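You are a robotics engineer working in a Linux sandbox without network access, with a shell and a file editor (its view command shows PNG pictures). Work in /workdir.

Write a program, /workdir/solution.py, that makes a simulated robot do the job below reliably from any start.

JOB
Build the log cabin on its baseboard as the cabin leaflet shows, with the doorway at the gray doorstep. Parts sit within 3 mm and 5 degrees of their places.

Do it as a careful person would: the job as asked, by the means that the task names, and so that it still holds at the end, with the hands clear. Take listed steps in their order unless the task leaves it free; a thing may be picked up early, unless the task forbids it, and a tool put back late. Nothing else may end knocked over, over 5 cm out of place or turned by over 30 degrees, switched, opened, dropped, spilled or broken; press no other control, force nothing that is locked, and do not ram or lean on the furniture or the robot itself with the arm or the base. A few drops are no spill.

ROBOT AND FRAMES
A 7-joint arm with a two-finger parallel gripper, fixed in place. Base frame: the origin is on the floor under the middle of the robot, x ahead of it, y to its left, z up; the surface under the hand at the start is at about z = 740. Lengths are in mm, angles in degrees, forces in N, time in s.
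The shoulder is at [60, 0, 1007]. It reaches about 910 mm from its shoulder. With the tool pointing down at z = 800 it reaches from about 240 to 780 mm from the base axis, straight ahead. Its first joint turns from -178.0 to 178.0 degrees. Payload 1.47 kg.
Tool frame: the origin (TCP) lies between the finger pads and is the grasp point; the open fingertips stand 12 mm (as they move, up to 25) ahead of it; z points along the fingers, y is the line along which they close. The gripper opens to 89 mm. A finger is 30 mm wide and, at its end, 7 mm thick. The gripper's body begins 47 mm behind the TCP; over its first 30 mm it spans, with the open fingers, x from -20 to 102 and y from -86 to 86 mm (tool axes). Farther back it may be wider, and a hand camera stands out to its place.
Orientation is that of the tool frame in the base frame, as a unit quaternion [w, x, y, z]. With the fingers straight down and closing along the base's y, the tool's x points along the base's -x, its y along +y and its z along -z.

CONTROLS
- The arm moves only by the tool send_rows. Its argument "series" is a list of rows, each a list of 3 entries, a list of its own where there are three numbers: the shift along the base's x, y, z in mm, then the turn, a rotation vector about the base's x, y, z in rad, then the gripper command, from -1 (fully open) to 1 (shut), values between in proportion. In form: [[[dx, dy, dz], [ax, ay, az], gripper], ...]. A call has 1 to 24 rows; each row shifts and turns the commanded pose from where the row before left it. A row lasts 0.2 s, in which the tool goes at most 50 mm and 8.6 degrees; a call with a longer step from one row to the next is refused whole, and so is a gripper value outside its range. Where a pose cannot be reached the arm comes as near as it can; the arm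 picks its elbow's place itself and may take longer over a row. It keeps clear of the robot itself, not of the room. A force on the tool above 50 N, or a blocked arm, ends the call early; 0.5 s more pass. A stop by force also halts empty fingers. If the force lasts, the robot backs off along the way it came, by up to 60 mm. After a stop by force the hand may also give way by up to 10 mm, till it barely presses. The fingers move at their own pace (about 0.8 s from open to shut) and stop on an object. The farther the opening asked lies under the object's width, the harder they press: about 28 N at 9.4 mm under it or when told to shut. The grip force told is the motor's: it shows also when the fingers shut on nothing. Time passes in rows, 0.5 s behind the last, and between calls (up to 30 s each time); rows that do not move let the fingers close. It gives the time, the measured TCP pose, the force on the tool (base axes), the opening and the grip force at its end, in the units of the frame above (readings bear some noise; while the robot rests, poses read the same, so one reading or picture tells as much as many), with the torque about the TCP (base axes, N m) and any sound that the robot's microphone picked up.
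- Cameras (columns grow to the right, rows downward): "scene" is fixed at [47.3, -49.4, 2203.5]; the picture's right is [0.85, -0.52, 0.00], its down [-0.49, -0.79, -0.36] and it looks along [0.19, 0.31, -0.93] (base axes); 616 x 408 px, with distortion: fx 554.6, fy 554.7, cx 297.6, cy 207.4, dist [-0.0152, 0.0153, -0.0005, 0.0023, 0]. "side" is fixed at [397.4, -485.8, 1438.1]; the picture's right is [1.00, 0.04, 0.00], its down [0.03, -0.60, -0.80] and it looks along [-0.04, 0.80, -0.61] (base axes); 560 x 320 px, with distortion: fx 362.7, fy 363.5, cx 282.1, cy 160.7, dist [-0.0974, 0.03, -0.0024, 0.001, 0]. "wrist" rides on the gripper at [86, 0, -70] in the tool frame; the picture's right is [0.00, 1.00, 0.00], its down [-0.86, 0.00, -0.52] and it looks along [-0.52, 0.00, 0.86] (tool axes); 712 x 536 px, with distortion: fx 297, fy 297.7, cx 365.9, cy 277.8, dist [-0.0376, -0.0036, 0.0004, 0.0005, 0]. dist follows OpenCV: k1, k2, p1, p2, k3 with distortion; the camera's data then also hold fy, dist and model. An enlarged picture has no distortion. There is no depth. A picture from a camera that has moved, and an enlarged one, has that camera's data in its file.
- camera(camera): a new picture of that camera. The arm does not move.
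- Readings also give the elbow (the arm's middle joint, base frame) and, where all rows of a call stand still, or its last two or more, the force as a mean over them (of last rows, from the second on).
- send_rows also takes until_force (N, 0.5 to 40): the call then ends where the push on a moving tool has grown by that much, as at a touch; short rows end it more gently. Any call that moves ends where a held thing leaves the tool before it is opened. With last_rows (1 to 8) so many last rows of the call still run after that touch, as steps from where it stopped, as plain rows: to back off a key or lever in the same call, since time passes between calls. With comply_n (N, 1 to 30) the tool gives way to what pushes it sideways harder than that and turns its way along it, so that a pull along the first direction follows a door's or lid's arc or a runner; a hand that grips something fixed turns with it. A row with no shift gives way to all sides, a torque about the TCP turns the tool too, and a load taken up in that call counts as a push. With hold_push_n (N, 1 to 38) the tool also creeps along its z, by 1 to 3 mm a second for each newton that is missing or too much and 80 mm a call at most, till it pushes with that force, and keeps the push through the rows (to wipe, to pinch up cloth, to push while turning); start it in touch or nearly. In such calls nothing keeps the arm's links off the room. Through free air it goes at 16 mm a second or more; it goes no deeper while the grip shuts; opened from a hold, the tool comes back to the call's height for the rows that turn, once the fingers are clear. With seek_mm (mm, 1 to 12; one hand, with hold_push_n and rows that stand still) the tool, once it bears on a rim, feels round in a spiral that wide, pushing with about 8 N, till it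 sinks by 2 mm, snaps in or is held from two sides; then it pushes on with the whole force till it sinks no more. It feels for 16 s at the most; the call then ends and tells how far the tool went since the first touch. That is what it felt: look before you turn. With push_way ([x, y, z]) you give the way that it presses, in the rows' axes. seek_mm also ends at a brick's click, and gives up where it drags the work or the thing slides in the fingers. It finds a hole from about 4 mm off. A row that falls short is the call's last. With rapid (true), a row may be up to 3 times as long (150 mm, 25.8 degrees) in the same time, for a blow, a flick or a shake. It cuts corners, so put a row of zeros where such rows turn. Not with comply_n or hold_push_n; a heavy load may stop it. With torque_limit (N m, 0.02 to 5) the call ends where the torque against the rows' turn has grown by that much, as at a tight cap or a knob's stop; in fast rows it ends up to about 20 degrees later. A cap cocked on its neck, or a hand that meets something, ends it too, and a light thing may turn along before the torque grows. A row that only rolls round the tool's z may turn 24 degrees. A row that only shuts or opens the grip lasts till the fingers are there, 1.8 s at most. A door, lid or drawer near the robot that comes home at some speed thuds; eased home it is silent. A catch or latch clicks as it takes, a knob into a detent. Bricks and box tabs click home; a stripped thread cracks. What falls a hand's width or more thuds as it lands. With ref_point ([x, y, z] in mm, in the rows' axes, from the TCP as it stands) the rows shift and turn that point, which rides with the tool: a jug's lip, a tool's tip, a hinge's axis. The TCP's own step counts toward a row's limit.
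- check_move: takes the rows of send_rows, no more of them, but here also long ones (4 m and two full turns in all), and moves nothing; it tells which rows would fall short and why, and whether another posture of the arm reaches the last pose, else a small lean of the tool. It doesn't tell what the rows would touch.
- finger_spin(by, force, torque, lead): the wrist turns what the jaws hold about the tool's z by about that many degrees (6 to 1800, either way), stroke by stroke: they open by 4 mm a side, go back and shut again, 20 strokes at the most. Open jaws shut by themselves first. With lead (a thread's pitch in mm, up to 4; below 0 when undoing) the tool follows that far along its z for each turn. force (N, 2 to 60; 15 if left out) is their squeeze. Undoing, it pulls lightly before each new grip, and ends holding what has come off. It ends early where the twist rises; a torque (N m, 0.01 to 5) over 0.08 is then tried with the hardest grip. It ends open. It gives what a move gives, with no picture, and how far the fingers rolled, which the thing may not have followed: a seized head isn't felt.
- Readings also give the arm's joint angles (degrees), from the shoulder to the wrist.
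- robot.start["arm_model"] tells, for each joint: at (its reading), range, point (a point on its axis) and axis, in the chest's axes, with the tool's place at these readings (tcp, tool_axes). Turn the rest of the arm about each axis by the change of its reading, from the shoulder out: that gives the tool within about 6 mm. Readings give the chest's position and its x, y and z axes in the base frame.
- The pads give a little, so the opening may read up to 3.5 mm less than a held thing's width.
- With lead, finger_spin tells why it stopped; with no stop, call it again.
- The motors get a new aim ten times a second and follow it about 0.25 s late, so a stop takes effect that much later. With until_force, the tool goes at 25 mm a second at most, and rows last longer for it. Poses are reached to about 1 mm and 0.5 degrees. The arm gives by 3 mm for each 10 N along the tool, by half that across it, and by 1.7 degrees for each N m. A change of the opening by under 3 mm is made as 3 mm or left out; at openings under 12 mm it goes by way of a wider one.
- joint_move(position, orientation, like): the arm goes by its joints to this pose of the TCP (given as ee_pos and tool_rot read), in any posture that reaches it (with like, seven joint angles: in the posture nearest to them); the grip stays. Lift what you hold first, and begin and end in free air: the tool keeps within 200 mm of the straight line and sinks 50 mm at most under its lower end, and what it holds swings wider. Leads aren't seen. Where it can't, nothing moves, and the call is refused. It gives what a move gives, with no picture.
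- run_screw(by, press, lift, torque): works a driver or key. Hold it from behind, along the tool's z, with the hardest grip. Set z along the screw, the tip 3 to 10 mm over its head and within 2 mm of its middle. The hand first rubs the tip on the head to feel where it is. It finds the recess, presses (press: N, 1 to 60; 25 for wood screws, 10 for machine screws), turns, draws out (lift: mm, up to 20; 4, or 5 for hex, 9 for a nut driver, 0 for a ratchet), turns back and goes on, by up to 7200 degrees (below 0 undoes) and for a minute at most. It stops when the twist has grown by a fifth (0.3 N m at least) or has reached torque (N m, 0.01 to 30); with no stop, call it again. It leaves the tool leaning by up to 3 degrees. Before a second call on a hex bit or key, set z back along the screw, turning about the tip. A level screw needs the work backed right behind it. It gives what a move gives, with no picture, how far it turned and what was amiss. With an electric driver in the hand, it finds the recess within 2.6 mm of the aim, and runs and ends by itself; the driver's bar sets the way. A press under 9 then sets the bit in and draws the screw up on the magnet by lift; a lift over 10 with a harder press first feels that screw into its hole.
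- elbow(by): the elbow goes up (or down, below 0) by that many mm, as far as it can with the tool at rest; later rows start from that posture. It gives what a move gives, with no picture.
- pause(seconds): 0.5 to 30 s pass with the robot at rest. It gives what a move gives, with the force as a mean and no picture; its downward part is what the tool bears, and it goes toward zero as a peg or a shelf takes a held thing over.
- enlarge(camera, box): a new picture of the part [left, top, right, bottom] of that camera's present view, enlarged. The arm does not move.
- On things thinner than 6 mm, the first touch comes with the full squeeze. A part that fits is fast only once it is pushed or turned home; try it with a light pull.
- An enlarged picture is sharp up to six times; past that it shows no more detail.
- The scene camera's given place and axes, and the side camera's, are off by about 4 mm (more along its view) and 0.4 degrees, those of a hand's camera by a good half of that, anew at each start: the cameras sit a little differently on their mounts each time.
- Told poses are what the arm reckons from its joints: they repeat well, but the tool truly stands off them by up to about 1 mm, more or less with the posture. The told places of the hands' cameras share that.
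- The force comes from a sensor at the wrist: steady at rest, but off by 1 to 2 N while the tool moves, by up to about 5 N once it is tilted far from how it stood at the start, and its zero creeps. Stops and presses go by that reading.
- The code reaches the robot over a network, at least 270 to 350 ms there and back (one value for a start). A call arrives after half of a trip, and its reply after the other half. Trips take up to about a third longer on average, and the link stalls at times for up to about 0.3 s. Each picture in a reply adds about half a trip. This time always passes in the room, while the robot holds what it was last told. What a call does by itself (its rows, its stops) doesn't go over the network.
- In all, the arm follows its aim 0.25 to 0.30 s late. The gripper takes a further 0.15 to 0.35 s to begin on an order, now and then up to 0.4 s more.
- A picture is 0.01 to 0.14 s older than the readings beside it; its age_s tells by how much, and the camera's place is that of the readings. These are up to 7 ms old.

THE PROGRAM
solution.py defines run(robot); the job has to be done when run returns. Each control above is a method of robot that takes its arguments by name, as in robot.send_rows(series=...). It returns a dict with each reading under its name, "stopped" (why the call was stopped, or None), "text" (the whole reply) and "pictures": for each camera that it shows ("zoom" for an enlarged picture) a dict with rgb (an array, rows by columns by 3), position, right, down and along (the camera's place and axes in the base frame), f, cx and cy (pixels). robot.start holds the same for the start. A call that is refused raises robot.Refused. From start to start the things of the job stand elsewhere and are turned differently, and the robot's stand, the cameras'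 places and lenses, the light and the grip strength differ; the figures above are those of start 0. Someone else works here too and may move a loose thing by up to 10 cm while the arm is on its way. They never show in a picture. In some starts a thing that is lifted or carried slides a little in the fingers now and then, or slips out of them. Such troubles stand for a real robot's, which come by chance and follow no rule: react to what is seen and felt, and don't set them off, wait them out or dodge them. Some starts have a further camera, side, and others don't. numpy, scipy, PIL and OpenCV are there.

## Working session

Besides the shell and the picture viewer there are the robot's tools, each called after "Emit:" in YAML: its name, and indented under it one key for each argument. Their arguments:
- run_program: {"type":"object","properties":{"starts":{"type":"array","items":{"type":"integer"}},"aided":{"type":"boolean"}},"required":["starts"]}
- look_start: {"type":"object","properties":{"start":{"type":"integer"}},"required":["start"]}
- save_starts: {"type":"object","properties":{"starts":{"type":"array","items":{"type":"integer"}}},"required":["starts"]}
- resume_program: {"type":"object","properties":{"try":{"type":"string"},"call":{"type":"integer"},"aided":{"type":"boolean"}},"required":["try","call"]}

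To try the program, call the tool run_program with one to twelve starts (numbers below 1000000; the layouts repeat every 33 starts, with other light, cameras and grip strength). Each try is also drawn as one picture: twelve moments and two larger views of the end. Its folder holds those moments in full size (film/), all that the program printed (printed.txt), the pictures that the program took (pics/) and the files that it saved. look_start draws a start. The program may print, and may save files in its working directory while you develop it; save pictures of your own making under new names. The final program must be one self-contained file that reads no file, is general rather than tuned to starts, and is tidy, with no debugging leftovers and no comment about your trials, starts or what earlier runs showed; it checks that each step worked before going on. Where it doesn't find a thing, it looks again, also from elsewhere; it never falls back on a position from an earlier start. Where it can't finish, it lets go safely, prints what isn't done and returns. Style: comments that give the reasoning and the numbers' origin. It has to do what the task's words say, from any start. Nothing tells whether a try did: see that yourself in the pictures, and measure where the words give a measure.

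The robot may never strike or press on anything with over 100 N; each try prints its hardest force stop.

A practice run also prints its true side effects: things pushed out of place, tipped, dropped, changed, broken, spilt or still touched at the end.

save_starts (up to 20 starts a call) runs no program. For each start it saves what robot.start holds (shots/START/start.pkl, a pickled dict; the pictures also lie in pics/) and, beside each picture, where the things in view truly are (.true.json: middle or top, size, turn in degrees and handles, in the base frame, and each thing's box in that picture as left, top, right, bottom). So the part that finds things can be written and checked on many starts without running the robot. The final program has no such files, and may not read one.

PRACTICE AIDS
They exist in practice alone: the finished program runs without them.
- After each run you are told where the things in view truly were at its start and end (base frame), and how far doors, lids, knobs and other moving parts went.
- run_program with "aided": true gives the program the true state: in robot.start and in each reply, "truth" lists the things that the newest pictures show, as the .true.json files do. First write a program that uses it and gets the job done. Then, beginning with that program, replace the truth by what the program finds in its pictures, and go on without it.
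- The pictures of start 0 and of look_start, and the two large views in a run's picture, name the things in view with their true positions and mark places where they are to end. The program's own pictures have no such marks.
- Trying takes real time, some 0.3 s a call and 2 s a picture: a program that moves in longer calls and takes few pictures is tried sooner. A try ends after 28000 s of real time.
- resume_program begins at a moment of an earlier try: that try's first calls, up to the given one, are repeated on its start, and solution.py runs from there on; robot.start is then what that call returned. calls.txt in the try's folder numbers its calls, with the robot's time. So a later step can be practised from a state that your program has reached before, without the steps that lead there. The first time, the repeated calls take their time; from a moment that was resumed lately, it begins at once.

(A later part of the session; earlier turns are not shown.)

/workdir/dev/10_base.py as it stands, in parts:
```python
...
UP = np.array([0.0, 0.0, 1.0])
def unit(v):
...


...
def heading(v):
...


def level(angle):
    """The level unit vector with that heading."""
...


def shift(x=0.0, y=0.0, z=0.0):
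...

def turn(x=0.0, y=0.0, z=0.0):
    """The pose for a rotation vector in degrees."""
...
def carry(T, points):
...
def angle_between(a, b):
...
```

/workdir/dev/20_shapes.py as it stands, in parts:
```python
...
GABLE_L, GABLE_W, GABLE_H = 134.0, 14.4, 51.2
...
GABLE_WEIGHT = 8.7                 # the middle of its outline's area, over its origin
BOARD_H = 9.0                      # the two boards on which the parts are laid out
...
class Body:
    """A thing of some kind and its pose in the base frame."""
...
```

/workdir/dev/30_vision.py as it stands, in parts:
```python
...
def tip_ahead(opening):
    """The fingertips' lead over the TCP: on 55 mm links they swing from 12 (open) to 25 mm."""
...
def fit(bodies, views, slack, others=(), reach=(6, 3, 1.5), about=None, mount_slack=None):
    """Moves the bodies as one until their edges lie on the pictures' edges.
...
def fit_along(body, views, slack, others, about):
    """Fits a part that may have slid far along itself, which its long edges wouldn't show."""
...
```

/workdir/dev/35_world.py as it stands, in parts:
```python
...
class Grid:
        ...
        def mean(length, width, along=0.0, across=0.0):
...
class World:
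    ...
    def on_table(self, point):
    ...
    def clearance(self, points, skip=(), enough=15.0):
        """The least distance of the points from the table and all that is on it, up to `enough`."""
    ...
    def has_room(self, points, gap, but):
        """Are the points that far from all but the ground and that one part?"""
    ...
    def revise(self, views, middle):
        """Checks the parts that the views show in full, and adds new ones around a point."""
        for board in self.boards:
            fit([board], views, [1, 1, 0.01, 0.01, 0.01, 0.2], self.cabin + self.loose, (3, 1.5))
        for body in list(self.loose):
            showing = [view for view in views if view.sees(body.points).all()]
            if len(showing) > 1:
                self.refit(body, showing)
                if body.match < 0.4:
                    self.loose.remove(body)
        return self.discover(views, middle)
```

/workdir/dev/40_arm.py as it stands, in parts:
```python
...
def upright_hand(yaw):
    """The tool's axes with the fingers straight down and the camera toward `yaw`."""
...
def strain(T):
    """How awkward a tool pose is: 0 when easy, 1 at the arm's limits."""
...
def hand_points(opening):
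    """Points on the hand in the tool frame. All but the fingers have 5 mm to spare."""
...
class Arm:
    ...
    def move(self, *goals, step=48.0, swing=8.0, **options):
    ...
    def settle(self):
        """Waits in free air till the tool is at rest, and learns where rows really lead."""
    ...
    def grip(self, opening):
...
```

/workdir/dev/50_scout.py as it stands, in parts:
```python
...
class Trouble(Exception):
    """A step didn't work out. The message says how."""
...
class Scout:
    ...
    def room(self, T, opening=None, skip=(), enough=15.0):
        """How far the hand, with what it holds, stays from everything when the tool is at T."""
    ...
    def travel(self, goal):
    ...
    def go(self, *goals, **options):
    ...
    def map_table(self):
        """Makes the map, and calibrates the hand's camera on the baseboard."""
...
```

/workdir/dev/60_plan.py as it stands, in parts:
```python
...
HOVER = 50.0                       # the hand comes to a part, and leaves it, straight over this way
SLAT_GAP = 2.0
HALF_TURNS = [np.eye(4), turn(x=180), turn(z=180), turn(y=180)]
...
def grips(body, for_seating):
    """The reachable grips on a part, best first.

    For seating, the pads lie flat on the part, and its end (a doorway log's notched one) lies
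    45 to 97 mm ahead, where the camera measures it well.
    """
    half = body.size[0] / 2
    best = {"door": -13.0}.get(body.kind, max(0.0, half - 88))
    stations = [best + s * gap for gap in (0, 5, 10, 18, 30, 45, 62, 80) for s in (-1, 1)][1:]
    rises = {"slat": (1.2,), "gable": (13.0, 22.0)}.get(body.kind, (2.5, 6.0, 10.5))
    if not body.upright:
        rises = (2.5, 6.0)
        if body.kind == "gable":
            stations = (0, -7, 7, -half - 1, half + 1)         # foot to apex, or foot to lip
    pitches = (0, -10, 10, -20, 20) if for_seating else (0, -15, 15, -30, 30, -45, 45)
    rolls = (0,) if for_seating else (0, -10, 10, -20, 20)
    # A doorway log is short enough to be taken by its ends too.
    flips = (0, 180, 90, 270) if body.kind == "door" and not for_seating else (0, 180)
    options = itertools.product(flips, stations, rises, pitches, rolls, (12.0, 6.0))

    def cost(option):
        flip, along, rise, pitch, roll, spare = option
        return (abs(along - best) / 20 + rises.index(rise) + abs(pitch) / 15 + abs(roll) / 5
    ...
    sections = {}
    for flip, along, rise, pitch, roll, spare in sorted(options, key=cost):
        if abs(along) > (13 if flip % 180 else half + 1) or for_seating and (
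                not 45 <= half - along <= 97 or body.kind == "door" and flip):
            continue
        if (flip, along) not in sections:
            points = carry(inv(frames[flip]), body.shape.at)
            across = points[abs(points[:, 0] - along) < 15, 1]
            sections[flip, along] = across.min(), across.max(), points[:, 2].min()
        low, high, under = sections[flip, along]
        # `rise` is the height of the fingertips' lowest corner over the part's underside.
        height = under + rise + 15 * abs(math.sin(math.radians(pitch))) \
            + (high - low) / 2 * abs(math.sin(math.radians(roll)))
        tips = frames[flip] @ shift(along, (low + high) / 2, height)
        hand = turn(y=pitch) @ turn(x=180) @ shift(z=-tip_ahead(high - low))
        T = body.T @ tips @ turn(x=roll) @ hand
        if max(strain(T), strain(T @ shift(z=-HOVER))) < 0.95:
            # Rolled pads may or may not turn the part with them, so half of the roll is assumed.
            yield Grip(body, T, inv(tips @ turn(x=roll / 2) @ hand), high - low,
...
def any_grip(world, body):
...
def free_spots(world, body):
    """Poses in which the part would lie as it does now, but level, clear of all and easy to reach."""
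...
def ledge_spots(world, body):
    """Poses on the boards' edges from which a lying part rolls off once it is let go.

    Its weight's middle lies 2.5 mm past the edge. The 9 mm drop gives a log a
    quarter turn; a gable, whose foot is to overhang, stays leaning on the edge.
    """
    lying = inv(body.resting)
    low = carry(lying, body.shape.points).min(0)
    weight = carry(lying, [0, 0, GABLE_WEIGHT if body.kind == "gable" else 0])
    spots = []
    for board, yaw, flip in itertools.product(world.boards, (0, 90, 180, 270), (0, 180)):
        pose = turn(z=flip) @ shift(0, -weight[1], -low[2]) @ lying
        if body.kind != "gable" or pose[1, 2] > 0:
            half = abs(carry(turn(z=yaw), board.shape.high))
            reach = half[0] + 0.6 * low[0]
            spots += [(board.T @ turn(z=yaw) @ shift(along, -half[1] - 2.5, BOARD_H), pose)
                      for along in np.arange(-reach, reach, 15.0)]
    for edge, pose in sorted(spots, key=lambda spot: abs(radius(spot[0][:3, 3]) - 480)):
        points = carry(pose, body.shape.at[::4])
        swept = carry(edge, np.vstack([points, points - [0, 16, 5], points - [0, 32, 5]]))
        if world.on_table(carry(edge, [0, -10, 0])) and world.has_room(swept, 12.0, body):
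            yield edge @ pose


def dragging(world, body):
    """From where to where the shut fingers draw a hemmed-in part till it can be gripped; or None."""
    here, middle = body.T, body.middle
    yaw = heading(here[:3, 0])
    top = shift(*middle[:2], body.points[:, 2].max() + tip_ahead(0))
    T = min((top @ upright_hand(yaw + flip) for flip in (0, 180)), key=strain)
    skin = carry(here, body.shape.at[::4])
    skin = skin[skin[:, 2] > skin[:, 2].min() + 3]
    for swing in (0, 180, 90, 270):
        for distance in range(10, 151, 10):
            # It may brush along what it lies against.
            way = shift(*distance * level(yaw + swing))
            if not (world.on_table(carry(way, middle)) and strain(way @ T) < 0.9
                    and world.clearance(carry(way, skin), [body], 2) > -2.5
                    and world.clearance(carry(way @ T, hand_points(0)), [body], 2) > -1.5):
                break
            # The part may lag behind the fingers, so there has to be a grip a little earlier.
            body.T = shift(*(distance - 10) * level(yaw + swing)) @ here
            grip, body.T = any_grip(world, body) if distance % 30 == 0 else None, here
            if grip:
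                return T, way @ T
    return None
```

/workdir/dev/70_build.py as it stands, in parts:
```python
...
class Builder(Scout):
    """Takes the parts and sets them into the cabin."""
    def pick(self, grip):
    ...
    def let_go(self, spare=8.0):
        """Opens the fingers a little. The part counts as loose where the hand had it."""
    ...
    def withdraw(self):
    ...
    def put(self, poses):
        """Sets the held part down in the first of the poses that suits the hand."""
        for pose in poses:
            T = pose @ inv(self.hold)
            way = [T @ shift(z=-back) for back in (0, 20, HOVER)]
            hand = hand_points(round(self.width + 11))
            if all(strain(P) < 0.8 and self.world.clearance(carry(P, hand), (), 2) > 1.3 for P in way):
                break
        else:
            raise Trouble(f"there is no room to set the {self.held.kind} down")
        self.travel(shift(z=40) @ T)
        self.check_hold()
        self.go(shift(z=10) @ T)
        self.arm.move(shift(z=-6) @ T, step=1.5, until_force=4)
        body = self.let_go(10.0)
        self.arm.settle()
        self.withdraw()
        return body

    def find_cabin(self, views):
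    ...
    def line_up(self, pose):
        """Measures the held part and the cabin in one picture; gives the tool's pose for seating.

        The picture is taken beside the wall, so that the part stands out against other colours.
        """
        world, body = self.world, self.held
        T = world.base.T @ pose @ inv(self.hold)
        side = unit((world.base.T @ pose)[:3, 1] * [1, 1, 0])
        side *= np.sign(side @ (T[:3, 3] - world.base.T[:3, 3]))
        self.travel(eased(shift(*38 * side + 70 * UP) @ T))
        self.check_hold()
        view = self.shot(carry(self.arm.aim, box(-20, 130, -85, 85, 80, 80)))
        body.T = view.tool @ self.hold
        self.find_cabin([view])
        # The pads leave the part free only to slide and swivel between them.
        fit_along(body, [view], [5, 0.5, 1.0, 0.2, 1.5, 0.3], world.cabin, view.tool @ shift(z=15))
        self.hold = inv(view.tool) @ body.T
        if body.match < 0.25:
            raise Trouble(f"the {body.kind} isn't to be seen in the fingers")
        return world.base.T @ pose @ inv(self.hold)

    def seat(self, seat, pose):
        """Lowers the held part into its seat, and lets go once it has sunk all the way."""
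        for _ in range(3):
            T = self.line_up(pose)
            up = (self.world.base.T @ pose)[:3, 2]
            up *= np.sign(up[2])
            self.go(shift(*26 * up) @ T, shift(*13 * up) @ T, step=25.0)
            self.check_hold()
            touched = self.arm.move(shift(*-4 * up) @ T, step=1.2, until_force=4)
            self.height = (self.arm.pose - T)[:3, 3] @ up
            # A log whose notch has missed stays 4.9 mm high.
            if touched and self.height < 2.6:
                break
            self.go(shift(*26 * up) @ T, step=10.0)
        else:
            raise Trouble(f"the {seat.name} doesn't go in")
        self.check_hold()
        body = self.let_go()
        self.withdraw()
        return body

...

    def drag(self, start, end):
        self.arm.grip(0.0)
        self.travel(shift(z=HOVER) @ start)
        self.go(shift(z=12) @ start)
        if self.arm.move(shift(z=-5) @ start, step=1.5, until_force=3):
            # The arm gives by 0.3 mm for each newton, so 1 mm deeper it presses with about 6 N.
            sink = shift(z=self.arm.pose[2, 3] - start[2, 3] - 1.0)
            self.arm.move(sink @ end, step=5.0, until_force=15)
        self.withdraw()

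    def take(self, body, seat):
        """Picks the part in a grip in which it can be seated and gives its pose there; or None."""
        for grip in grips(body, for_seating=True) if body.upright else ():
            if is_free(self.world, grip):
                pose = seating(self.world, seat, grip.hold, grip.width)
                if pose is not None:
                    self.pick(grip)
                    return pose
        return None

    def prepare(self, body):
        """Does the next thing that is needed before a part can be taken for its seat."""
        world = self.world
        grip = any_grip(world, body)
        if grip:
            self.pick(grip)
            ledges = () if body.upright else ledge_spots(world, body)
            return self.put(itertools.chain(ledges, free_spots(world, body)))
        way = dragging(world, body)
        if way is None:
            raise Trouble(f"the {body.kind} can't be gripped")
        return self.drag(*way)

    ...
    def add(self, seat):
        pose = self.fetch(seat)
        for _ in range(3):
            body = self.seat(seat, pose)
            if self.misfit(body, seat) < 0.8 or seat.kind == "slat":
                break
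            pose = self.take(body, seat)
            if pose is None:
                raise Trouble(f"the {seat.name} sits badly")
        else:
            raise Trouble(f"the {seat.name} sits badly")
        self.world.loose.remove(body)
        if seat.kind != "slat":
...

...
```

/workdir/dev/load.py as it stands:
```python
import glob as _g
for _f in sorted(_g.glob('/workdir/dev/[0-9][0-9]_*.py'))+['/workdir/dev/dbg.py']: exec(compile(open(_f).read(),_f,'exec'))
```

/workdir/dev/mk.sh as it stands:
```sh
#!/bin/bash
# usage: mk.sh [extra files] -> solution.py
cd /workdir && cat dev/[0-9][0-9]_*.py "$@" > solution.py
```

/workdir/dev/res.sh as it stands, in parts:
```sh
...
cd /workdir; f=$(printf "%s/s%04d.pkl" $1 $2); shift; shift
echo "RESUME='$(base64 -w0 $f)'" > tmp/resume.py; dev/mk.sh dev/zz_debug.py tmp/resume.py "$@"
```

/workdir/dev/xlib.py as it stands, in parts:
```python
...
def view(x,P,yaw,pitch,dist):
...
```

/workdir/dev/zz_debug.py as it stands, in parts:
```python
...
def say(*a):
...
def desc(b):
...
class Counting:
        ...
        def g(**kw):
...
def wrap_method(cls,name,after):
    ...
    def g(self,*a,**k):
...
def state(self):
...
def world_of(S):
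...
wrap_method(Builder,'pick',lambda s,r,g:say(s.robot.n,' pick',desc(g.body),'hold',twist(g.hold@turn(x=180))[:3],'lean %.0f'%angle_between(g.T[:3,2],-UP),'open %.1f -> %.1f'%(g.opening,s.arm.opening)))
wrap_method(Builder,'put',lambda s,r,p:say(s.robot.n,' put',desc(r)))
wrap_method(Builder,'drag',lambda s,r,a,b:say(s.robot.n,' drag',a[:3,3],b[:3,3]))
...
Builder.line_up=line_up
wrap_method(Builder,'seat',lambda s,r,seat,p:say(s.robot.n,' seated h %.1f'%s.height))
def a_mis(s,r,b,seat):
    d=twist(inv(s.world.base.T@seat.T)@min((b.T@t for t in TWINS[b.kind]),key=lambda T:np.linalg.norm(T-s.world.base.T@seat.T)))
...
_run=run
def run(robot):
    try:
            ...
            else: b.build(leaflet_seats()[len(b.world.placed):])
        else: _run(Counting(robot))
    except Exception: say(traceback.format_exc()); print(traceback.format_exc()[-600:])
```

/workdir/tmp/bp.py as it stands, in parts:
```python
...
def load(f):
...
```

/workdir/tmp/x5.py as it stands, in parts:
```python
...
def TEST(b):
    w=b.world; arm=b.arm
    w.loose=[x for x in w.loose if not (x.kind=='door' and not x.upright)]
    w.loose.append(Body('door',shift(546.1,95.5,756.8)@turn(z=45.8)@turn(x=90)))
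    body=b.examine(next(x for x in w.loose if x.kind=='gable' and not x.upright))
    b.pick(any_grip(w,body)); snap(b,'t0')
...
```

View /workdir/tmp/a.png

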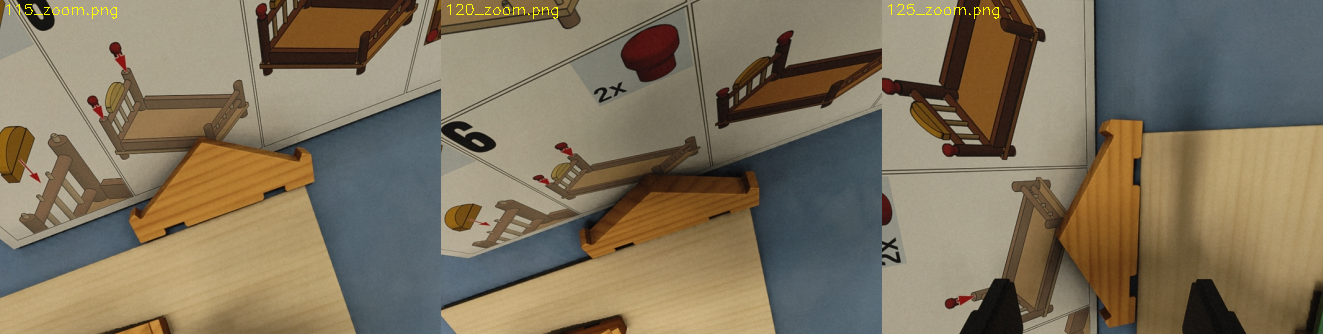

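```bash
cd /workdir; python3 - <<'E'
s=open('dev/60_plan.py').read()
s=s.replace('''    if not body.upright:
        rises = (2.5, 6.0)
        if body.kind == "gable":
            stations = (0, -7, 7, -half - 1, half + 1)         # foot to apex, or foot to lip
''','''    if not body.upright:
        rises = (2.5, 6.0)
        if body.kind == "gable":                               # foot to apex, or foot to lip
            rises, stations = (2.5, 6.0, 10.5), (0, -7, 7, -half - 1, half + 1)
''')
s=s.replace('''across.max(), points[:, 2].min()
        low, high, under = sections[flip, along]
''','''across.max(), points[:, 2].min(), np.ptp(points[:, 2])
        low, high, under, tall = sections[flip, along]
        if rise + (high - low) * abs(math.sin(math.radians(roll))) > tall - 3.5:
            continue                                           # the higher pad would miss the part
''')
a=s.index('def dragging')
s=s[:a]+'''def shoving(world, body):
    """From where to where the shut fingers push a hemmed-in part along itself; or None.

    That is as far as it takes for a grip, or else as far as the part will go.
    """
    here, longest = body.T, (20, None)

    @functools.lru_cache(None)
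    def comes_free(ahead, distance):
        body.T = shift(*distance * level(ahead)) @ here
        grip, body.T = any_grip(world, body), here
        return grip is not None

    for lean, aside, rise, yaw, flip in itertools.product(
            (0, -20, 20), (0, -4, 4), (3.0, 10.5), (90, -90, 0, 180), (0, 180)):
        ahead = heading(here[:3, 0]) + flip
        points = carry(turn(z=-ahead) @ here, body.shape.at)
        tail = points[points[:, 0] < points[:, 0].min() + 3]
        nose = points[(points[:, 0] > points[:, 0].max() - 10) & (points[:, 2] > points[:, 2].min() + 3)]
        behind = 6 + (7 if yaw % 180 else 15)                  # a gap, and half of the fingers
        start = (turn(z=ahead) @ shift(tail[:, 0].min() - behind, tail[:, 1].mean() + aside,
                                       tail[:, 2].min() + rise)
                 @ turn(x=lean) @ shift(z=tip_ahead(0)) @ upright_hand(yaw))
        if rise > np.ptp(tail[:, 2]) - 3.5 or any(
                world.clearance(carry(start @ shift(z=-back), hand_points(0)), (), 2) < 1
                for back in (0, 20, HOVER)):
            continue
        for distance in range(0, 151, 10):
            way = turn(z=ahead) @ shift(x=distance)
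            end = way @ turn(z=-ahead) @ start
            # The part may brush along what it lies against.
            if not (world.on_table(body.middle + distance * level(ahead)) and strain(end) < 0.9
                    and world.clearance(carry(way, nose), [body], 2) > -2.5
                    and world.clearance(carry(end, hand_points(0)), [body], 2) > 0):
                break
            if distance % 30 == 20 and comes_free(ahead, distance - 10):
                return start, end
            if distance > longest[0]:
                longest = distance, (start, end)
    return longest[1]


'''
open('dev/60_plan.py','w').write(s)
s=open('dev/70_build.py').read()
a=s.index('    def drag('); b=s.index('    def take(')
s=s[:a]+'''    def shove(self, start, end):
        """Pushes with the shut fingers from one tool pose to another."""
        self.arm.grip(0.0)
        self.travel(start @ shift(z=-HOVER))
        self.go(start @ shift(z=-25))
        self.go(start, step=4.0, until_force=5)
        self.arm.move(end, step=3.0, until_force=6)
        self.go(shift(*8 * unit((start - end)[:3, 3])) @ self.arm.aim, step=4.0)
        self.withdraw()

'''+s[b:]
s=s.replace("dragging(world","shoving(world").replace("self.drag(","self.shove(")
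open('dev/70_build.py','w').write(s)
s=open('dev/35_world.py').read()
s=s.replace("fit([board], views, [1, 1, 0.01, 0.01, 0.01, 0.2], self.cabin + self.loose, (3, 1.5))","fit([board], views, [3, 3, 0.01, 0.01, 0.01, 0.5], self.cabin + self.loose, (8, 4, 1.5))")
open('dev/35_world.py','w').write(s)
s=open('dev/zz_debug.py').read()
s=s.replace("'drag'","'shove'").replace("' drag'","' shove'")
s=s.replace("        else: _run(Counting(robot))","""        elif TEST:
            b=Builder(Counting(robot)); b.map_table(); pickle.dump(state(b),open('s%04d.pkl'%b.robot.n,'wb')); TEST(b)
        else: _run(Counting(robot))""")
open('dev/zz_debug.py','w').write(s)
E
sed -i 's/dragging/shoving/' tmp/t14.py; python3 tmp/t14.py tmp/w{1,28,31}.pkl | cut -c1-170
python3 - <<'E'
exec(open('/workdir/dev/load.py').read())
w=world_of('/workdir/tmp/w25.pkl')
b=next(x for x in w.loose if x.kind=='gable' and not x.upright); print(desc(b)); g=any_grip(w,b); print(g and (g.opening,g.hold[:3,3],angle_between(g.T[:3,2],-UP))); D=shoving(w,b); print(D and (D[1]-D[0])[:3,3])
E
python3 - <<'E'
s=open('/workdir/tmp/x5.py').read()
s=s.replace("    w.loose=[x for x in w.loose if not (x.kind=='door' and not x.upright)]\n","").replace("    w.loose.append(Body('door',shift(546.1,95.5,756.8)@turn(z=45.8)@turn(x=90)))\n","")
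open('/workdir/tmp/x5.py','w').write(s)
E
dev/mk.sh dev/zz_debug.py tmp/x5.py
```

```text
## tmp/w1.pkl
right door of course 2 door [320.8 564.8 759.5] yaw -131.7 pitch 0.0 roll -0.0 m 0.00 r 622 grip lean 0 open 26  t 0.1
left door of course 4 door [327.8 483.5 748. ] yaw 49.7 pitch -0.0 roll 90.0 m 0.00 r 553 grip lean 45 open 87 ledges 36 [array([ 451., -226.])] t 1.0
right door of course 4 door [737.8  27.1 748. ] yaw -114.7 pitch 0.0 roll 90.0 m 0.00 r 678 grip lean 0 open 32 ledges 60 [array([ 451., -226.])] t 0.2
right end of course 5 end [-15.1 467.9 748. ] yaw 130.0 pitch -0.0 roll 90.0 m 0.00 r 474 grip lean 15 open 32 ledges 58 [array([ 450., -214.])] t 0.3
front long of course 6 long [250.3 719.6 748. ] yaw -39.5 pitch -0.0 roll 90.0 m 0.00 r 744 grip lean 15 open 26 ledges 60 [array([ 450., -191.])] t 0.4
## tmp/w28.pkl
right door of course 4 door [608.8 127.3 748.3] yaw 50.2 pitch 0.0 roll 90.0 m 0.00 r 563 grip lean 10 open 36 ledges 46 [array([ 447., -173.])] t 0.3
right gable of course 7 gable [667.9 299.9 763.9] yaw -45.3 pitch -0.1 roll -49.5 m 0.00 r 678 grip lean 49 open 28 ledges 36 [array([ 455., -170.])] t 0.3
## tmp/w31.pkl
front long of course 6 long [261.4 778.7 760.1] yaw -44.9 pitch -0.0 roll -0.0 m 0.00 r 804 grip lean 31 open 30  t 0.3
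right gable of course 7 gable [813.2 162.8 748.5] yaw 49.3 pitch -0.0 roll 90.0 m 0.00 r 771 grip lean 15 open 63 ledges 38 [array([ 443., -228.])] t 0.1
gable [811.4 223.  761.9] yaw 130.5 pitch 0.5 roll 55.1 m 0.00
(np.float64(34.0), array([-68.  ,   1.25,  28.26]), 34.872445103154)
[ 12.99 -15.21   0.  ]
```

Emit:
run_program:
  starts: [31]

```text
start 31: the program ran to its end; ended at 206 s after 123 calls; force stops 0; side effects: none; picture: runs/024_start31/film.png
truly, at the start (base frame, mm): cabin baseboard middle [411.0, 456.0, 755.0], turned -43.0 degrees; end wall log middle [-28.0, 657.0, 757.0], turned 173.0 degrees; end wall log middle [151.0, 507.0, 759.0], turned -45.0 degrees; doorway log middle [283.0, 587.0, 759.0], turned 45.0 degrees; doorway log middle [351.0, 646.0, 759.0], turned 24.0 degrees; long wall log middle [166.0, 682.0, 759.0], turned -45.0 degrees; end wall log middle [79.0, 642.0, 759.0], turned -45.0 degrees; end wall log middle [182.0, 539.0, 759.0], turned -45.0 degrees; doorway log middle [596.0, 57.0, 759.0], turned -82.0 degrees; doorway log middle [730.0, 217.0, 759.0], turned -141.0 degrees; long wall log middle [198.0, 714.0, 759.0], turned -45.0 degrees; end wall log middle [111.0, 674.0, 759.0], turned -45.0 degrees; end wall log middle [214.0, 571.0, 759.0], turned -45.0 degrees; long wall log middle [230.0, 746.0, 759.0], turned -45.0 degrees; long wall log middle [262.0, 778.0, 759.0], turned -45.0 degrees; cabin gable middle [698.0, 329.0, 775.0], turned 161.0 degrees
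truly, at the end (base frame, mm): cabin baseboard middle [411.0, 456.0, 755.0], turned -43.0 degrees; end wall log middle [-28.0, 657.0, 757.0], turned 173.0 degrees; end wall log middle [151.0, 507.0, 759.0], turned -45.0 degrees; doorway log middle [283.0, 587.0, 759.0], turned 45.0 degrees; doorway log middle [351.0, 646.0, 759.0], turned 24.0 degrees; long wall log middle [166.0, 682.0, 759.0], turned -45.0 degrees; end wall log middle [79.0, 642.0, 759.0], turned -45.0 degrees; end wall log middle [182.0, 539.0, 759.0], turned -45.0 degrees; doorway log middle [592.0, 61.0, 759.0], turned -83.0 degrees; doorway log middle [726.0, 220.0, 759.0], turned -142.0 degrees; long wall log middle [198.0, 714.0, 759.0], turned -45.0 degrees; end wall log middle [111.0, 674.0, 759.0], turned -45.0 degrees; end wall log middle [214.0, 571.0, 759.0], turned -45.0 degrees; long wall log middle [230.0, 746.0, 759.0], turned -45.0 degrees; long wall log middle [262.0, 778.0, 759.0], turned -45.0 degrees; cabin gable middle [696.0, 333.0, 775.0], turned 161.0 degrees
```

```bash
cd /workdir; d=$(ls -d runs/024*); cut -c1-150 $d/log.txt; python3 tmp/m.py 3 0.55 $d/t?.jpg
```

```text
64 map base [410.9 456.6 757.1] yaw -43.1 pitch 0.1 roll 0.1 m 0.72 mount [0.7, -0.14, -1.28, -0.08, 0.22, -0.04] tz 741.7 boards 2 lumps 3 {'long': 4
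70  examine gable [812.5 162.9 748.9] yaw 49.2 pitch 0.0 roll 90.0 m 0.76
78  pick gable [812.6 163.  748.9] yaw 49.3 pitch -0.0 roll 90.0 m 0.69 hold [  7.  -15.9  23.5] lean 15 open 63.2 -> 52.1
t0 [0.1, 0.5, 0.0] 52.1
88  put gable [672.2  97.8 757.3] yaw -136.6 pitch 0.3 roll 90.1 m 0.69
t1 [-0.2, -0.1, 0.1] 62.9
pose gable [672.2  97.8 757.3] yaw -136.6 pitch 0.3 roll 90.1 m 0.69
t2 [0.1, 0.1, 0.6] 0.0
None
t3 [0.4, -0.1, 0.2] 0.0
None
t4 [0.4, 0.1, 0.3] 0.0
None
t5 [0.1, -0.3, 0.3] 0.0
None
t6 [0.5, -0.6, 0.4] 0.0
None
t7 [1.5, -2.2, 1.5] 0.0
None
t8 [1.8, -2.3, 1.1] 0.0
123  examine gable [678.4  93.8 767.3] yaw 42.9 pitch 0.0 roll -0.0 m 0.59
```

View /workdir/tmp/a.png

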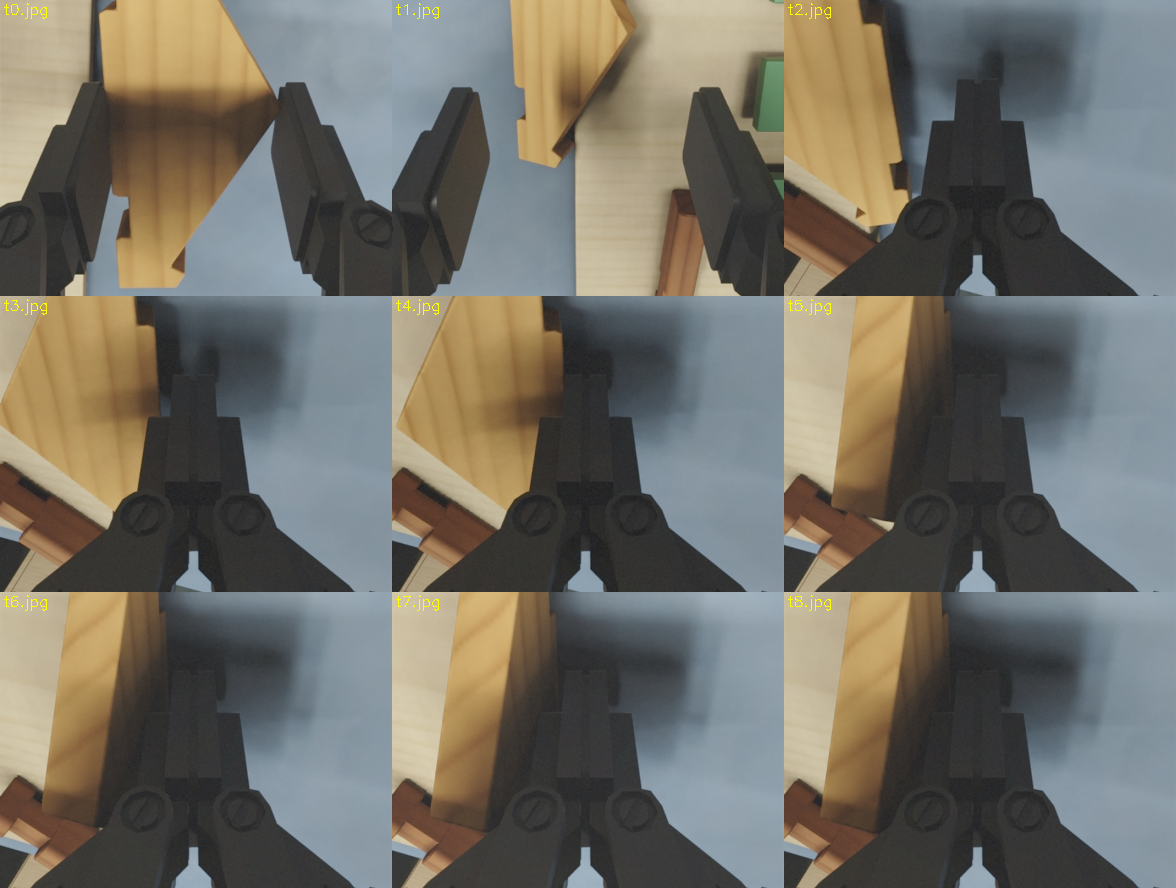

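```bash
cd /workdir; python3 - <<'E'
s=open('dev/60_plan.py').read()
s=s.replace('"slat": (1.2,)','"slat": (1.5,)').replace("> tall - 3.5:\n            continue     ","> tall - 3.2:\n            continue     ")
s=s.replace("SLAT_GAP = 2.0","SLAT_GAP = 3.0")
s=s.replace('''        if world.on_table(carry(edge, [0, -10, 0])) and world.has_room(swept, 12.0, body):
            yield edge @ pose
''','''        if not (world.on_table(carry(edge, [0, -10, 0])) and world.has_room(swept, 12.0, body)):
            continue
        way = righting(edge @ pose) if body.kind == "gable" else ()
        if all(strain(T) < 0.8 and world.clearance(carry(T, hand_points(0)), (), 2) > 1.3 for T in way):
            yield edge @ pose


def righting(T):
    """From where to where the shut fingers push the foot of a gable that was let go on a ledge.

    The gable rises round the ledge and stands once its foot is 17 mm from it. The
    fingers sink as the foot's upper edge does, and lean back to leave it room.
    """
    weight = carry(T, [0, 0, GABLE_WEIGHT]) - (GABLE_W / 2 + BOARD_H) * UP
    edge = shift(*weight) @ turn(z=heading(T[:3, 2]) - 90) @ shift(y=2.5)
    hand = min((turn(x=15) @ shift(0, -7, tip_ahead(0)) @ upright_hand(yaw) for yaw in (0, 180)),
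               key=lambda H: strain(edge @ H))
    return edge @ shift(0, -44, 15) @ hand, edge @ shift(0, -17, 7) @ hand
''')
open('dev/60_plan.py','w').write(s)
s=open('dev/70_build.py').read()
s=s.replace('''        if grip:
            self.pick(grip)
            ledges = () if body.upright else ledge_spots(world, body)
            return self.put(itertools.chain(ledges, free_spots(world, body)))
        way = shoving(world, body)
        if way is None:
            raise Trouble(f"the {body.kind} can't be gripped")
        return self.shove(*way)
''','''        if grip is None:
            way = shoving(world, body)
            if way is None:
                raise Trouble(f"the {body.kind} can't be gripped")
            self.shove(*way)
        elif body.upright:
            self.pick(grip)
            self.put(free_spots(world, body))
        else:
            self.pick(grip)
            pose = self.put(ledge_spots(world, body))
            if body.kind == "gable":
                self.shove(*righting(pose))
''')
s=s.replace('''        """Sets the held part down in the first of the poses that suits the hand."""
        for pose in poses:
            T = pose @ inv(self.hold)
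            way = [T @ shift(z=-back) for back in (0, 20, HOVER)]''','''        """Sets the held part down in the first of the poses that suits the hand, and gives that."""
        for pose in poses:
            T = pose @ inv(self.hold)
            way = [shift(z=3) @ T @ shift(z=-back) for back in (0, 20, HOVER)]''')
s=s.replace('''        body = self.let_go(10.0)
        self.arm.settle()
        self.withdraw()
        return body
''','''        self.let_go(10.0)
        self.arm.settle()
        self.withdraw()
        return pose
''')
s=s.replace('''            if touched and self.height < 2.6:''','''            say('   h %.1f'%self.height, bool(touched))
            if touched and self.height < (5.0 if seat.kind == "slat" else 2.6):''')
s=s.replace('''        fit_along(body, [view], [5, 0.5, 1.0, 0.2, 1.5, 0.3], world.cabin, view.tool @ shift(z=15))''','''        give = 0.3 if body.kind == "slat" else 1.0
        fit_along(body, [view], [5, 0.5, give, 0.2, 1.5 * give, 0.3], world.cabin,
                  view.tool @ shift(z=15))''')
s=s.replace('''or seat.kind == "slat":
                break''','''or seat.kind == "slat":  # TEMP
                break''')
open('dev/70_build.py','w').write(s)
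s=open('dev/zz_debug.py').read()
s=s.replace("' put',desc(r))","' put',desc(s.world.loose[-1]))")
s=s.replace("wrap_method(Builder,'seat',lambda s,r,seat,p:say(s.robot.n,' seated h %.1f'%s.height))\n","")
s=s.replace("print(traceback.format_exc()[-600:])","print(traceback.format_exc()[-200:])")
open('dev/zz_debug.py','w').write(s)
E
dev/mk.sh dev/zz_debug.py; python3 tmp/t14.py tmp/w{28,31}.pkl | cut -c1-170
```

```text
## tmp/w28.pkl
right door of course 4 door [608.8 127.3 748.3] yaw 50.2 pitch 0.0 roll 90.0 m 0.00 r 563 grip lean 10 open 36 ledges 46 [array([ 447., -173.])] t 0.2
right gable of course 7 gable [667.9 299.9 763.9] yaw -45.3 pitch -0.1 roll -49.5 m 0.00 r 678 grip lean 49 open 28 ledges 16 [array([ 455., -170.])] t 0.3
## tmp/w31.pkl
front long of course 6 long [261.4 778.7 760.1] yaw -44.9 pitch -0.0 roll -0.0 m 0.00 r 804 grip lean 31 open 30  t 0.3
right gable of course 7 gable [813.2 162.8 748.5] yaw 49.3 pitch -0.0 roll 90.0 m 0.00 r 771 grip lean 15 open 63 ledges 6 [array([ 443., -228.])] t 0.1
```

Emit:
run_program:
  starts: [1,28,5,25]

```text
start 1: the program ran to its end; ended at 1688 s after 999 calls; force stops 0; side effects: none; picture: runs/025_start1/film.png
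truly, at the start (base frame, mm): cabin baseboard middle [410.0, 372.0, 755.0], turned -43.0 degrees; end wall log middle [-14.0, 467.0, 747.0], turned -50.0 degrees; end wall log middle [137.0, 392.0, 759.0], turned 127.0 degrees; doorway log middle [329.0, 482.0, 747.0], turned -130.0 degrees; doorway log middle [322.0, 563.0, 759.0], turned 48.0 degrees; long wall log middle [133.0, 577.0, 759.0], turned -42.0 degrees; end wall log middle [49.0, 532.0, 759.0], turned -42.0 degrees; end wall log middle [158.0, 435.0, 759.0], turned -42.0 degrees; doorway log middle [566.0, -98.0, 750.0], turned -37.0 degrees; doorway log middle [738.0, 26.0, 747.0], turned 65.0 degrees; long wall log middle [163.0, 611.0, 759.0], turned -42.0 degrees; end wall log middle [79.0, 566.0, 759.0], turned -42.0 degrees; end wall log middle [188.0, 469.0, 759.0], turned -42.0 degrees; long wall log middle [193.0, 645.0, 759.0], turned -42.0 degrees; long wall log middle [251.0, 718.0, 747.0], turned -40.0 degrees; cabin gable middle [619.0, 227.0, 775.0], turned -44.0 degrees
truly, at the end (base frame, mm): cabin baseboard middle [410.0, 372.0, 755.0], turned -43.0 degrees; end wall log middle [470.0, 326.0, 809.0], turned -133.0 degrees; end wall log middle [359.0, 429.0, 771.0], turned 48.0 degrees; doorway log middle [347.0, 389.0, 800.0], turned -42.0 degrees; doorway log middle [431.0, 311.0, 780.0], turned 137.0 degrees; long wall log middle [441.0, 406.0, 780.0], turned 137.0 degrees; end wall log middle [470.0, 326.0, 790.0], turned -133.0 degrees; end wall log middle [471.0, 326.0, 771.0], turned -133.0 degrees; doorway log middle [348.0, 389.0, 780.0], turned -43.0 degrees; doorway log middle [430.0, 311.0, 800.0], turned 137.0 degrees; long wall log middle [440.0, 406.0, 800.0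], turned 137.0 degrees; end wall log middle [359.0, 430.0, 809.0], turned -133.0 degrees; end wall log middle [360.0, 430.0, 790.0], turned -132.0 degrees; long wall log middle [441.0, 405.0, 819.0], turned -43.0 degrees; long wall log middle [389.0, 350.0, 819.0], turned 137.0 degrees; cabin gable middle [359.0, 429.0, 845.0], turned 47.0 degrees

start 28: the program ran to its end; ended at 1342 s after 784 calls; force stops 0; side effects: none; picture: runs/025_start28/film.png
truly, at the start (base frame, mm): cabin baseboard middle [254.0, 441.0, 755.0], turned -48.0 degrees; end wall log middle [-151.0, 683.0, 756.0], turned 136.0 degrees; end wall log middle [9.0, 507.0, 759.0], turned -45.0 degrees; doorway log middle [165.0, 573.0, 759.0], turned -143.0 degrees; doorway log middle [233.0, 680.0, 759.0], turned -30.0 degrees; long wall log middle [25.0, 682.0, 759.0], turned -45.0 degrees; end wall log middle [-62.0, 642.0, 759.0], turned -45.0 degrees; end wall log middle [41.0, 539.0, 759.0], turned -45.0 degrees; doorway log middle [500.0, 33.0, 757.0], turned -82.0 degrees; doorway log middle [608.0, 128.0, 747.0], turned -130.0 degrees; long wall log middle [57.0, 714.0, 759.0], turned -45.0 degrees; end wall log middle [-30.0, 674.0, 759.0], turned -45.0 degrees; end wall log middle [73.0, 571.0, 759.0], turned -45.0 degrees; long wall log middle [88.0, 746.0, 759.0], turned -45.0 degrees; long wall log middle [120.0, 778.0, 759.0], turned -45.0 degrees; cabin gable middle [509.0, 331.0, 775.0], turned -44.0 degrees
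truly, at the end (base frame, mm): cabin baseboard middle [254.0, 441.0, 755.0], turned -48.0 degrees; end wall log middle [310.0, 389.0, 810.0], turned 42.0 degrees; end wall log middle [209.0, 503.0, 771.0], turned -138.0 degrees; doorway log middle [271.0, 378.0, 780.0], turned 131.0 degrees; doorway log middle [193.0, 463.0, 800.0], turned -47.0 degrees; long wall log middle [288.0, 472.0, 780.0], turned -48.0 degrees; end wall log middle [311.0, 390.0, 790.0], turned -138.0 degrees; end wall log middle [311.0, 390.0, 771.0], turned -138.0 degrees; doorway log middle [193.0, 464.0, 780.0], turned -48.0 degrees; doorway log middle [270.0, 378.0, 800.0], turned 131.0 degrees; long wall log middle [288.0, 471.0, 800.0], turned 132.0 degrees; end wall log middle [208.0, 502.0, 810.0], turned -138.0 degrees; end wall log middle [209.0, 503.0, 790.0], turned -138.0 degrees; long wall log middle [288.0, 471.0, 819.0], turned 132.0 degrees; long wall log middle [231.0, 420.0, 819.0], turned 132.0 degrees; cabin gable middle [208.0, 502.0, 845.0], turned 42.0 degrees
,*a,**k); return r
  File "solution.py", line 1432, in pick
    raise Trouble(f"the fingers shut to {arm.opening:.0f} mm on the {body.kind}")
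<run_path>.Trouble: the fingers shut to 0 mm on the gable

start 5: the program ran to its end; ended at 1723 s after 1008 calls; force stops 0; side effects: cabin slat is still touched; picture: runs/025_start5/film.png
truly, at the start (base frame, mm): cabin baseboard middle [389.0, 404.0, 755.0], turned -49.0 degrees; end wall log middle [-27.0, 523.0, 759.0], turned -43.0 degrees; end wall log middle [61.0, 418.0, 759.0], turned -71.0 degrees; doorway log middle [218.0, 496.0, 759.0], turned -80.0 degrees; doorway log middle [277.0, 584.0, 759.0], turned 47.0 degrees; long wall log middle [89.0, 600.0, 759.0], turned -43.0 degrees; end wall log middle [3.0, 556.0, 759.0], turned -43.0 degrees; end wall log middle [111.0, 458.0, 759.0], turned -43.0 degrees; doorway log middle [488.0, -24.0, 750.0], turned 141.0 degrees; doorway log middle [585.0, 15.0, 759.0], turned -80.0 degrees; long wall log middle [119.0, 634.0, 759.0], turned -43.0 degrees; end wall log middle [34.0, 590.0, 759.0], turned -43.0 degrees; end wall log middle [141.0, 491.0, 759.0], turned -43.0 degrees; long wall log middle [149.0, 667.0, 759.0], turned -43.0 degrees; long wall log middle [180.0, 700.0, 759.0], turned -43.0 degrees; cabin gable middle [587.0, 255.0, 775.0], turned -45.0 degrees
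truly, at the end (base frame, mm): cabin baseboard middle [389.0, 404.0, 755.0], turned -49.0 degrees; end wall log middle [446.0, 353.0, 790.0], turned -139.0 degrees; end wall log middle [345.0, 467.0, 771.0], turned -139.0 degrees; doorway log middle [405.0, 342.0, 780.0], turned 131.0 degrees; doorway log middle [406.0, 342.0, 800.0], turned 131.0 degrees; long wall log middle [424.0, 435.0, 780.0], turned 131.0 degrees; end wall log middle [347.0, 468.0, 809.0], turned -139.0 degrees; end wall log middle [445.0, 352.0, 771.0], turned -139.0 degrees; doorway log middle [329.0, 428.0, 780.0], turned -50.0 degrees; doorway log middle [331.0, 428.0, 800.0], turned -49.0 degrees; long wall log middle [425.0, 436.0, 800.0], turned 131.0 degrees; end wall log middle [447.0, 354.0, 809.0], turned -139.0 degrees; end wall log middle [346.0, 467.0, 790.0], turned -139.0 degrees; long wall log middle [426.0, 436.0, 819.0], turned 131.0 degrees; long wall log middle [369.0, 386.0, 819.0], turned 131.0 degrees; cabin gable middle [348.0, 469.0, 845.0], turned 41.0 degrees
 line 1594, in add
    body = self.seat(seat, pose)
  File "solution.py", line 1521, in seat
    raise Trouble(f"the {seat.name} doesn't go in")
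<run_path>.Trouble: the lower front slat doesn't go in

start 25: the program ran to its end; ended at 1192 s after 709 calls; force stops 0; side effects: none; picture: runs/025_start25/film.png
truly, at the start (base frame, mm): cabin baseboard middle [408.0, 432.0, 755.0], turned -46.0 degrees; end wall log middle [12.0, 555.0, 759.0], turned -44.0 degrees; end wall log middle [94.0, 446.0, 759.0], turned 175.0 degrees; doorway log middle [272.0, 559.0, 759.0], turned -47.0 degrees; doorway log middle [317.0, 610.0, 759.0], turned 46.0 degrees; long wall log middle [129.0, 630.0, 759.0], turned -44.0 degrees; end wall log middle [43.0, 587.0, 759.0], turned -44.0 degrees; end wall log middle [149.0, 487.0, 759.0], turned -44.0 degrees; doorway log middle [566.0, -25.0, 758.0], turned -119.0 degrees; doorway log middle [628.0, 50.0, 759.0], turned 28.0 degrees; long wall log middle [152.0, 674.0, 759.0], turned -43.0 degrees; end wall log middle [74.0, 620.0, 759.0], turned -44.0 degrees; end wall log middle [180.0, 519.0, 759.0], turned -44.0 degrees; long wall log middle [191.0, 695.0, 759.0], turned -44.0 degrees; long wall log middle [222.0, 728.0, 759.0], turned -44.0 degrees; cabin gable middle [668.0, 304.0, 775.0], turned 123.0 degrees
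truly, at the end (base frame, mm): cabin baseboard middle [408.0, 431.0, 755.0], turned -46.0 degrees; end wall log middle [466.0, 383.0, 790.0], turned -137.0 degrees; end wall log middle [362.0, 492.0, 771.0], turned 44.0 degrees; doorway log middle [347.0, 452.0, 800.0], turned -45.0 degrees; doorway log middle [425.0, 370.0, 800.0], turned 134.0 degrees; long wall log middle [441.0, 464.0, 780.0], turned 134.0 degrees; end wall log middle [361.0, 492.0, 810.0], turned -136.0 degrees; end wall log middle [466.0, 383.0, 771.0], turned -136.0 degrees; doorway log middle [347.0, 452.0, 780.0], turned -45.0 degrees; doorway log middle [426.0, 370.0, 780.0], turned 133.0 degrees; long wall log middle [441.0, 464.0, 800.0], turned 134.0 degrees; end wall log middle [466.0, 383.0, 810.0], turned -136.0 degrees; end wall log middle [362.0, 492.0, 790.0], turned -135.0 degrees; long wall log middle [441.0, 463.0, 819.0], turned 134.0 degrees; long wall log middle [182.0, 637.0, 759.0], turned -47.0 degrees; cabin gable middle [668.0, 304.0, 775.0], turned 123.0 degrees
 "solution.py", line 1743, in fetch
    return _fetch(self,seat)
  File "solution.py", line 1582, in fetch
    raise Trouble(f"no {seat.kind} is to be seen")
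<run_path>.Trouble: no long is to be seen
```

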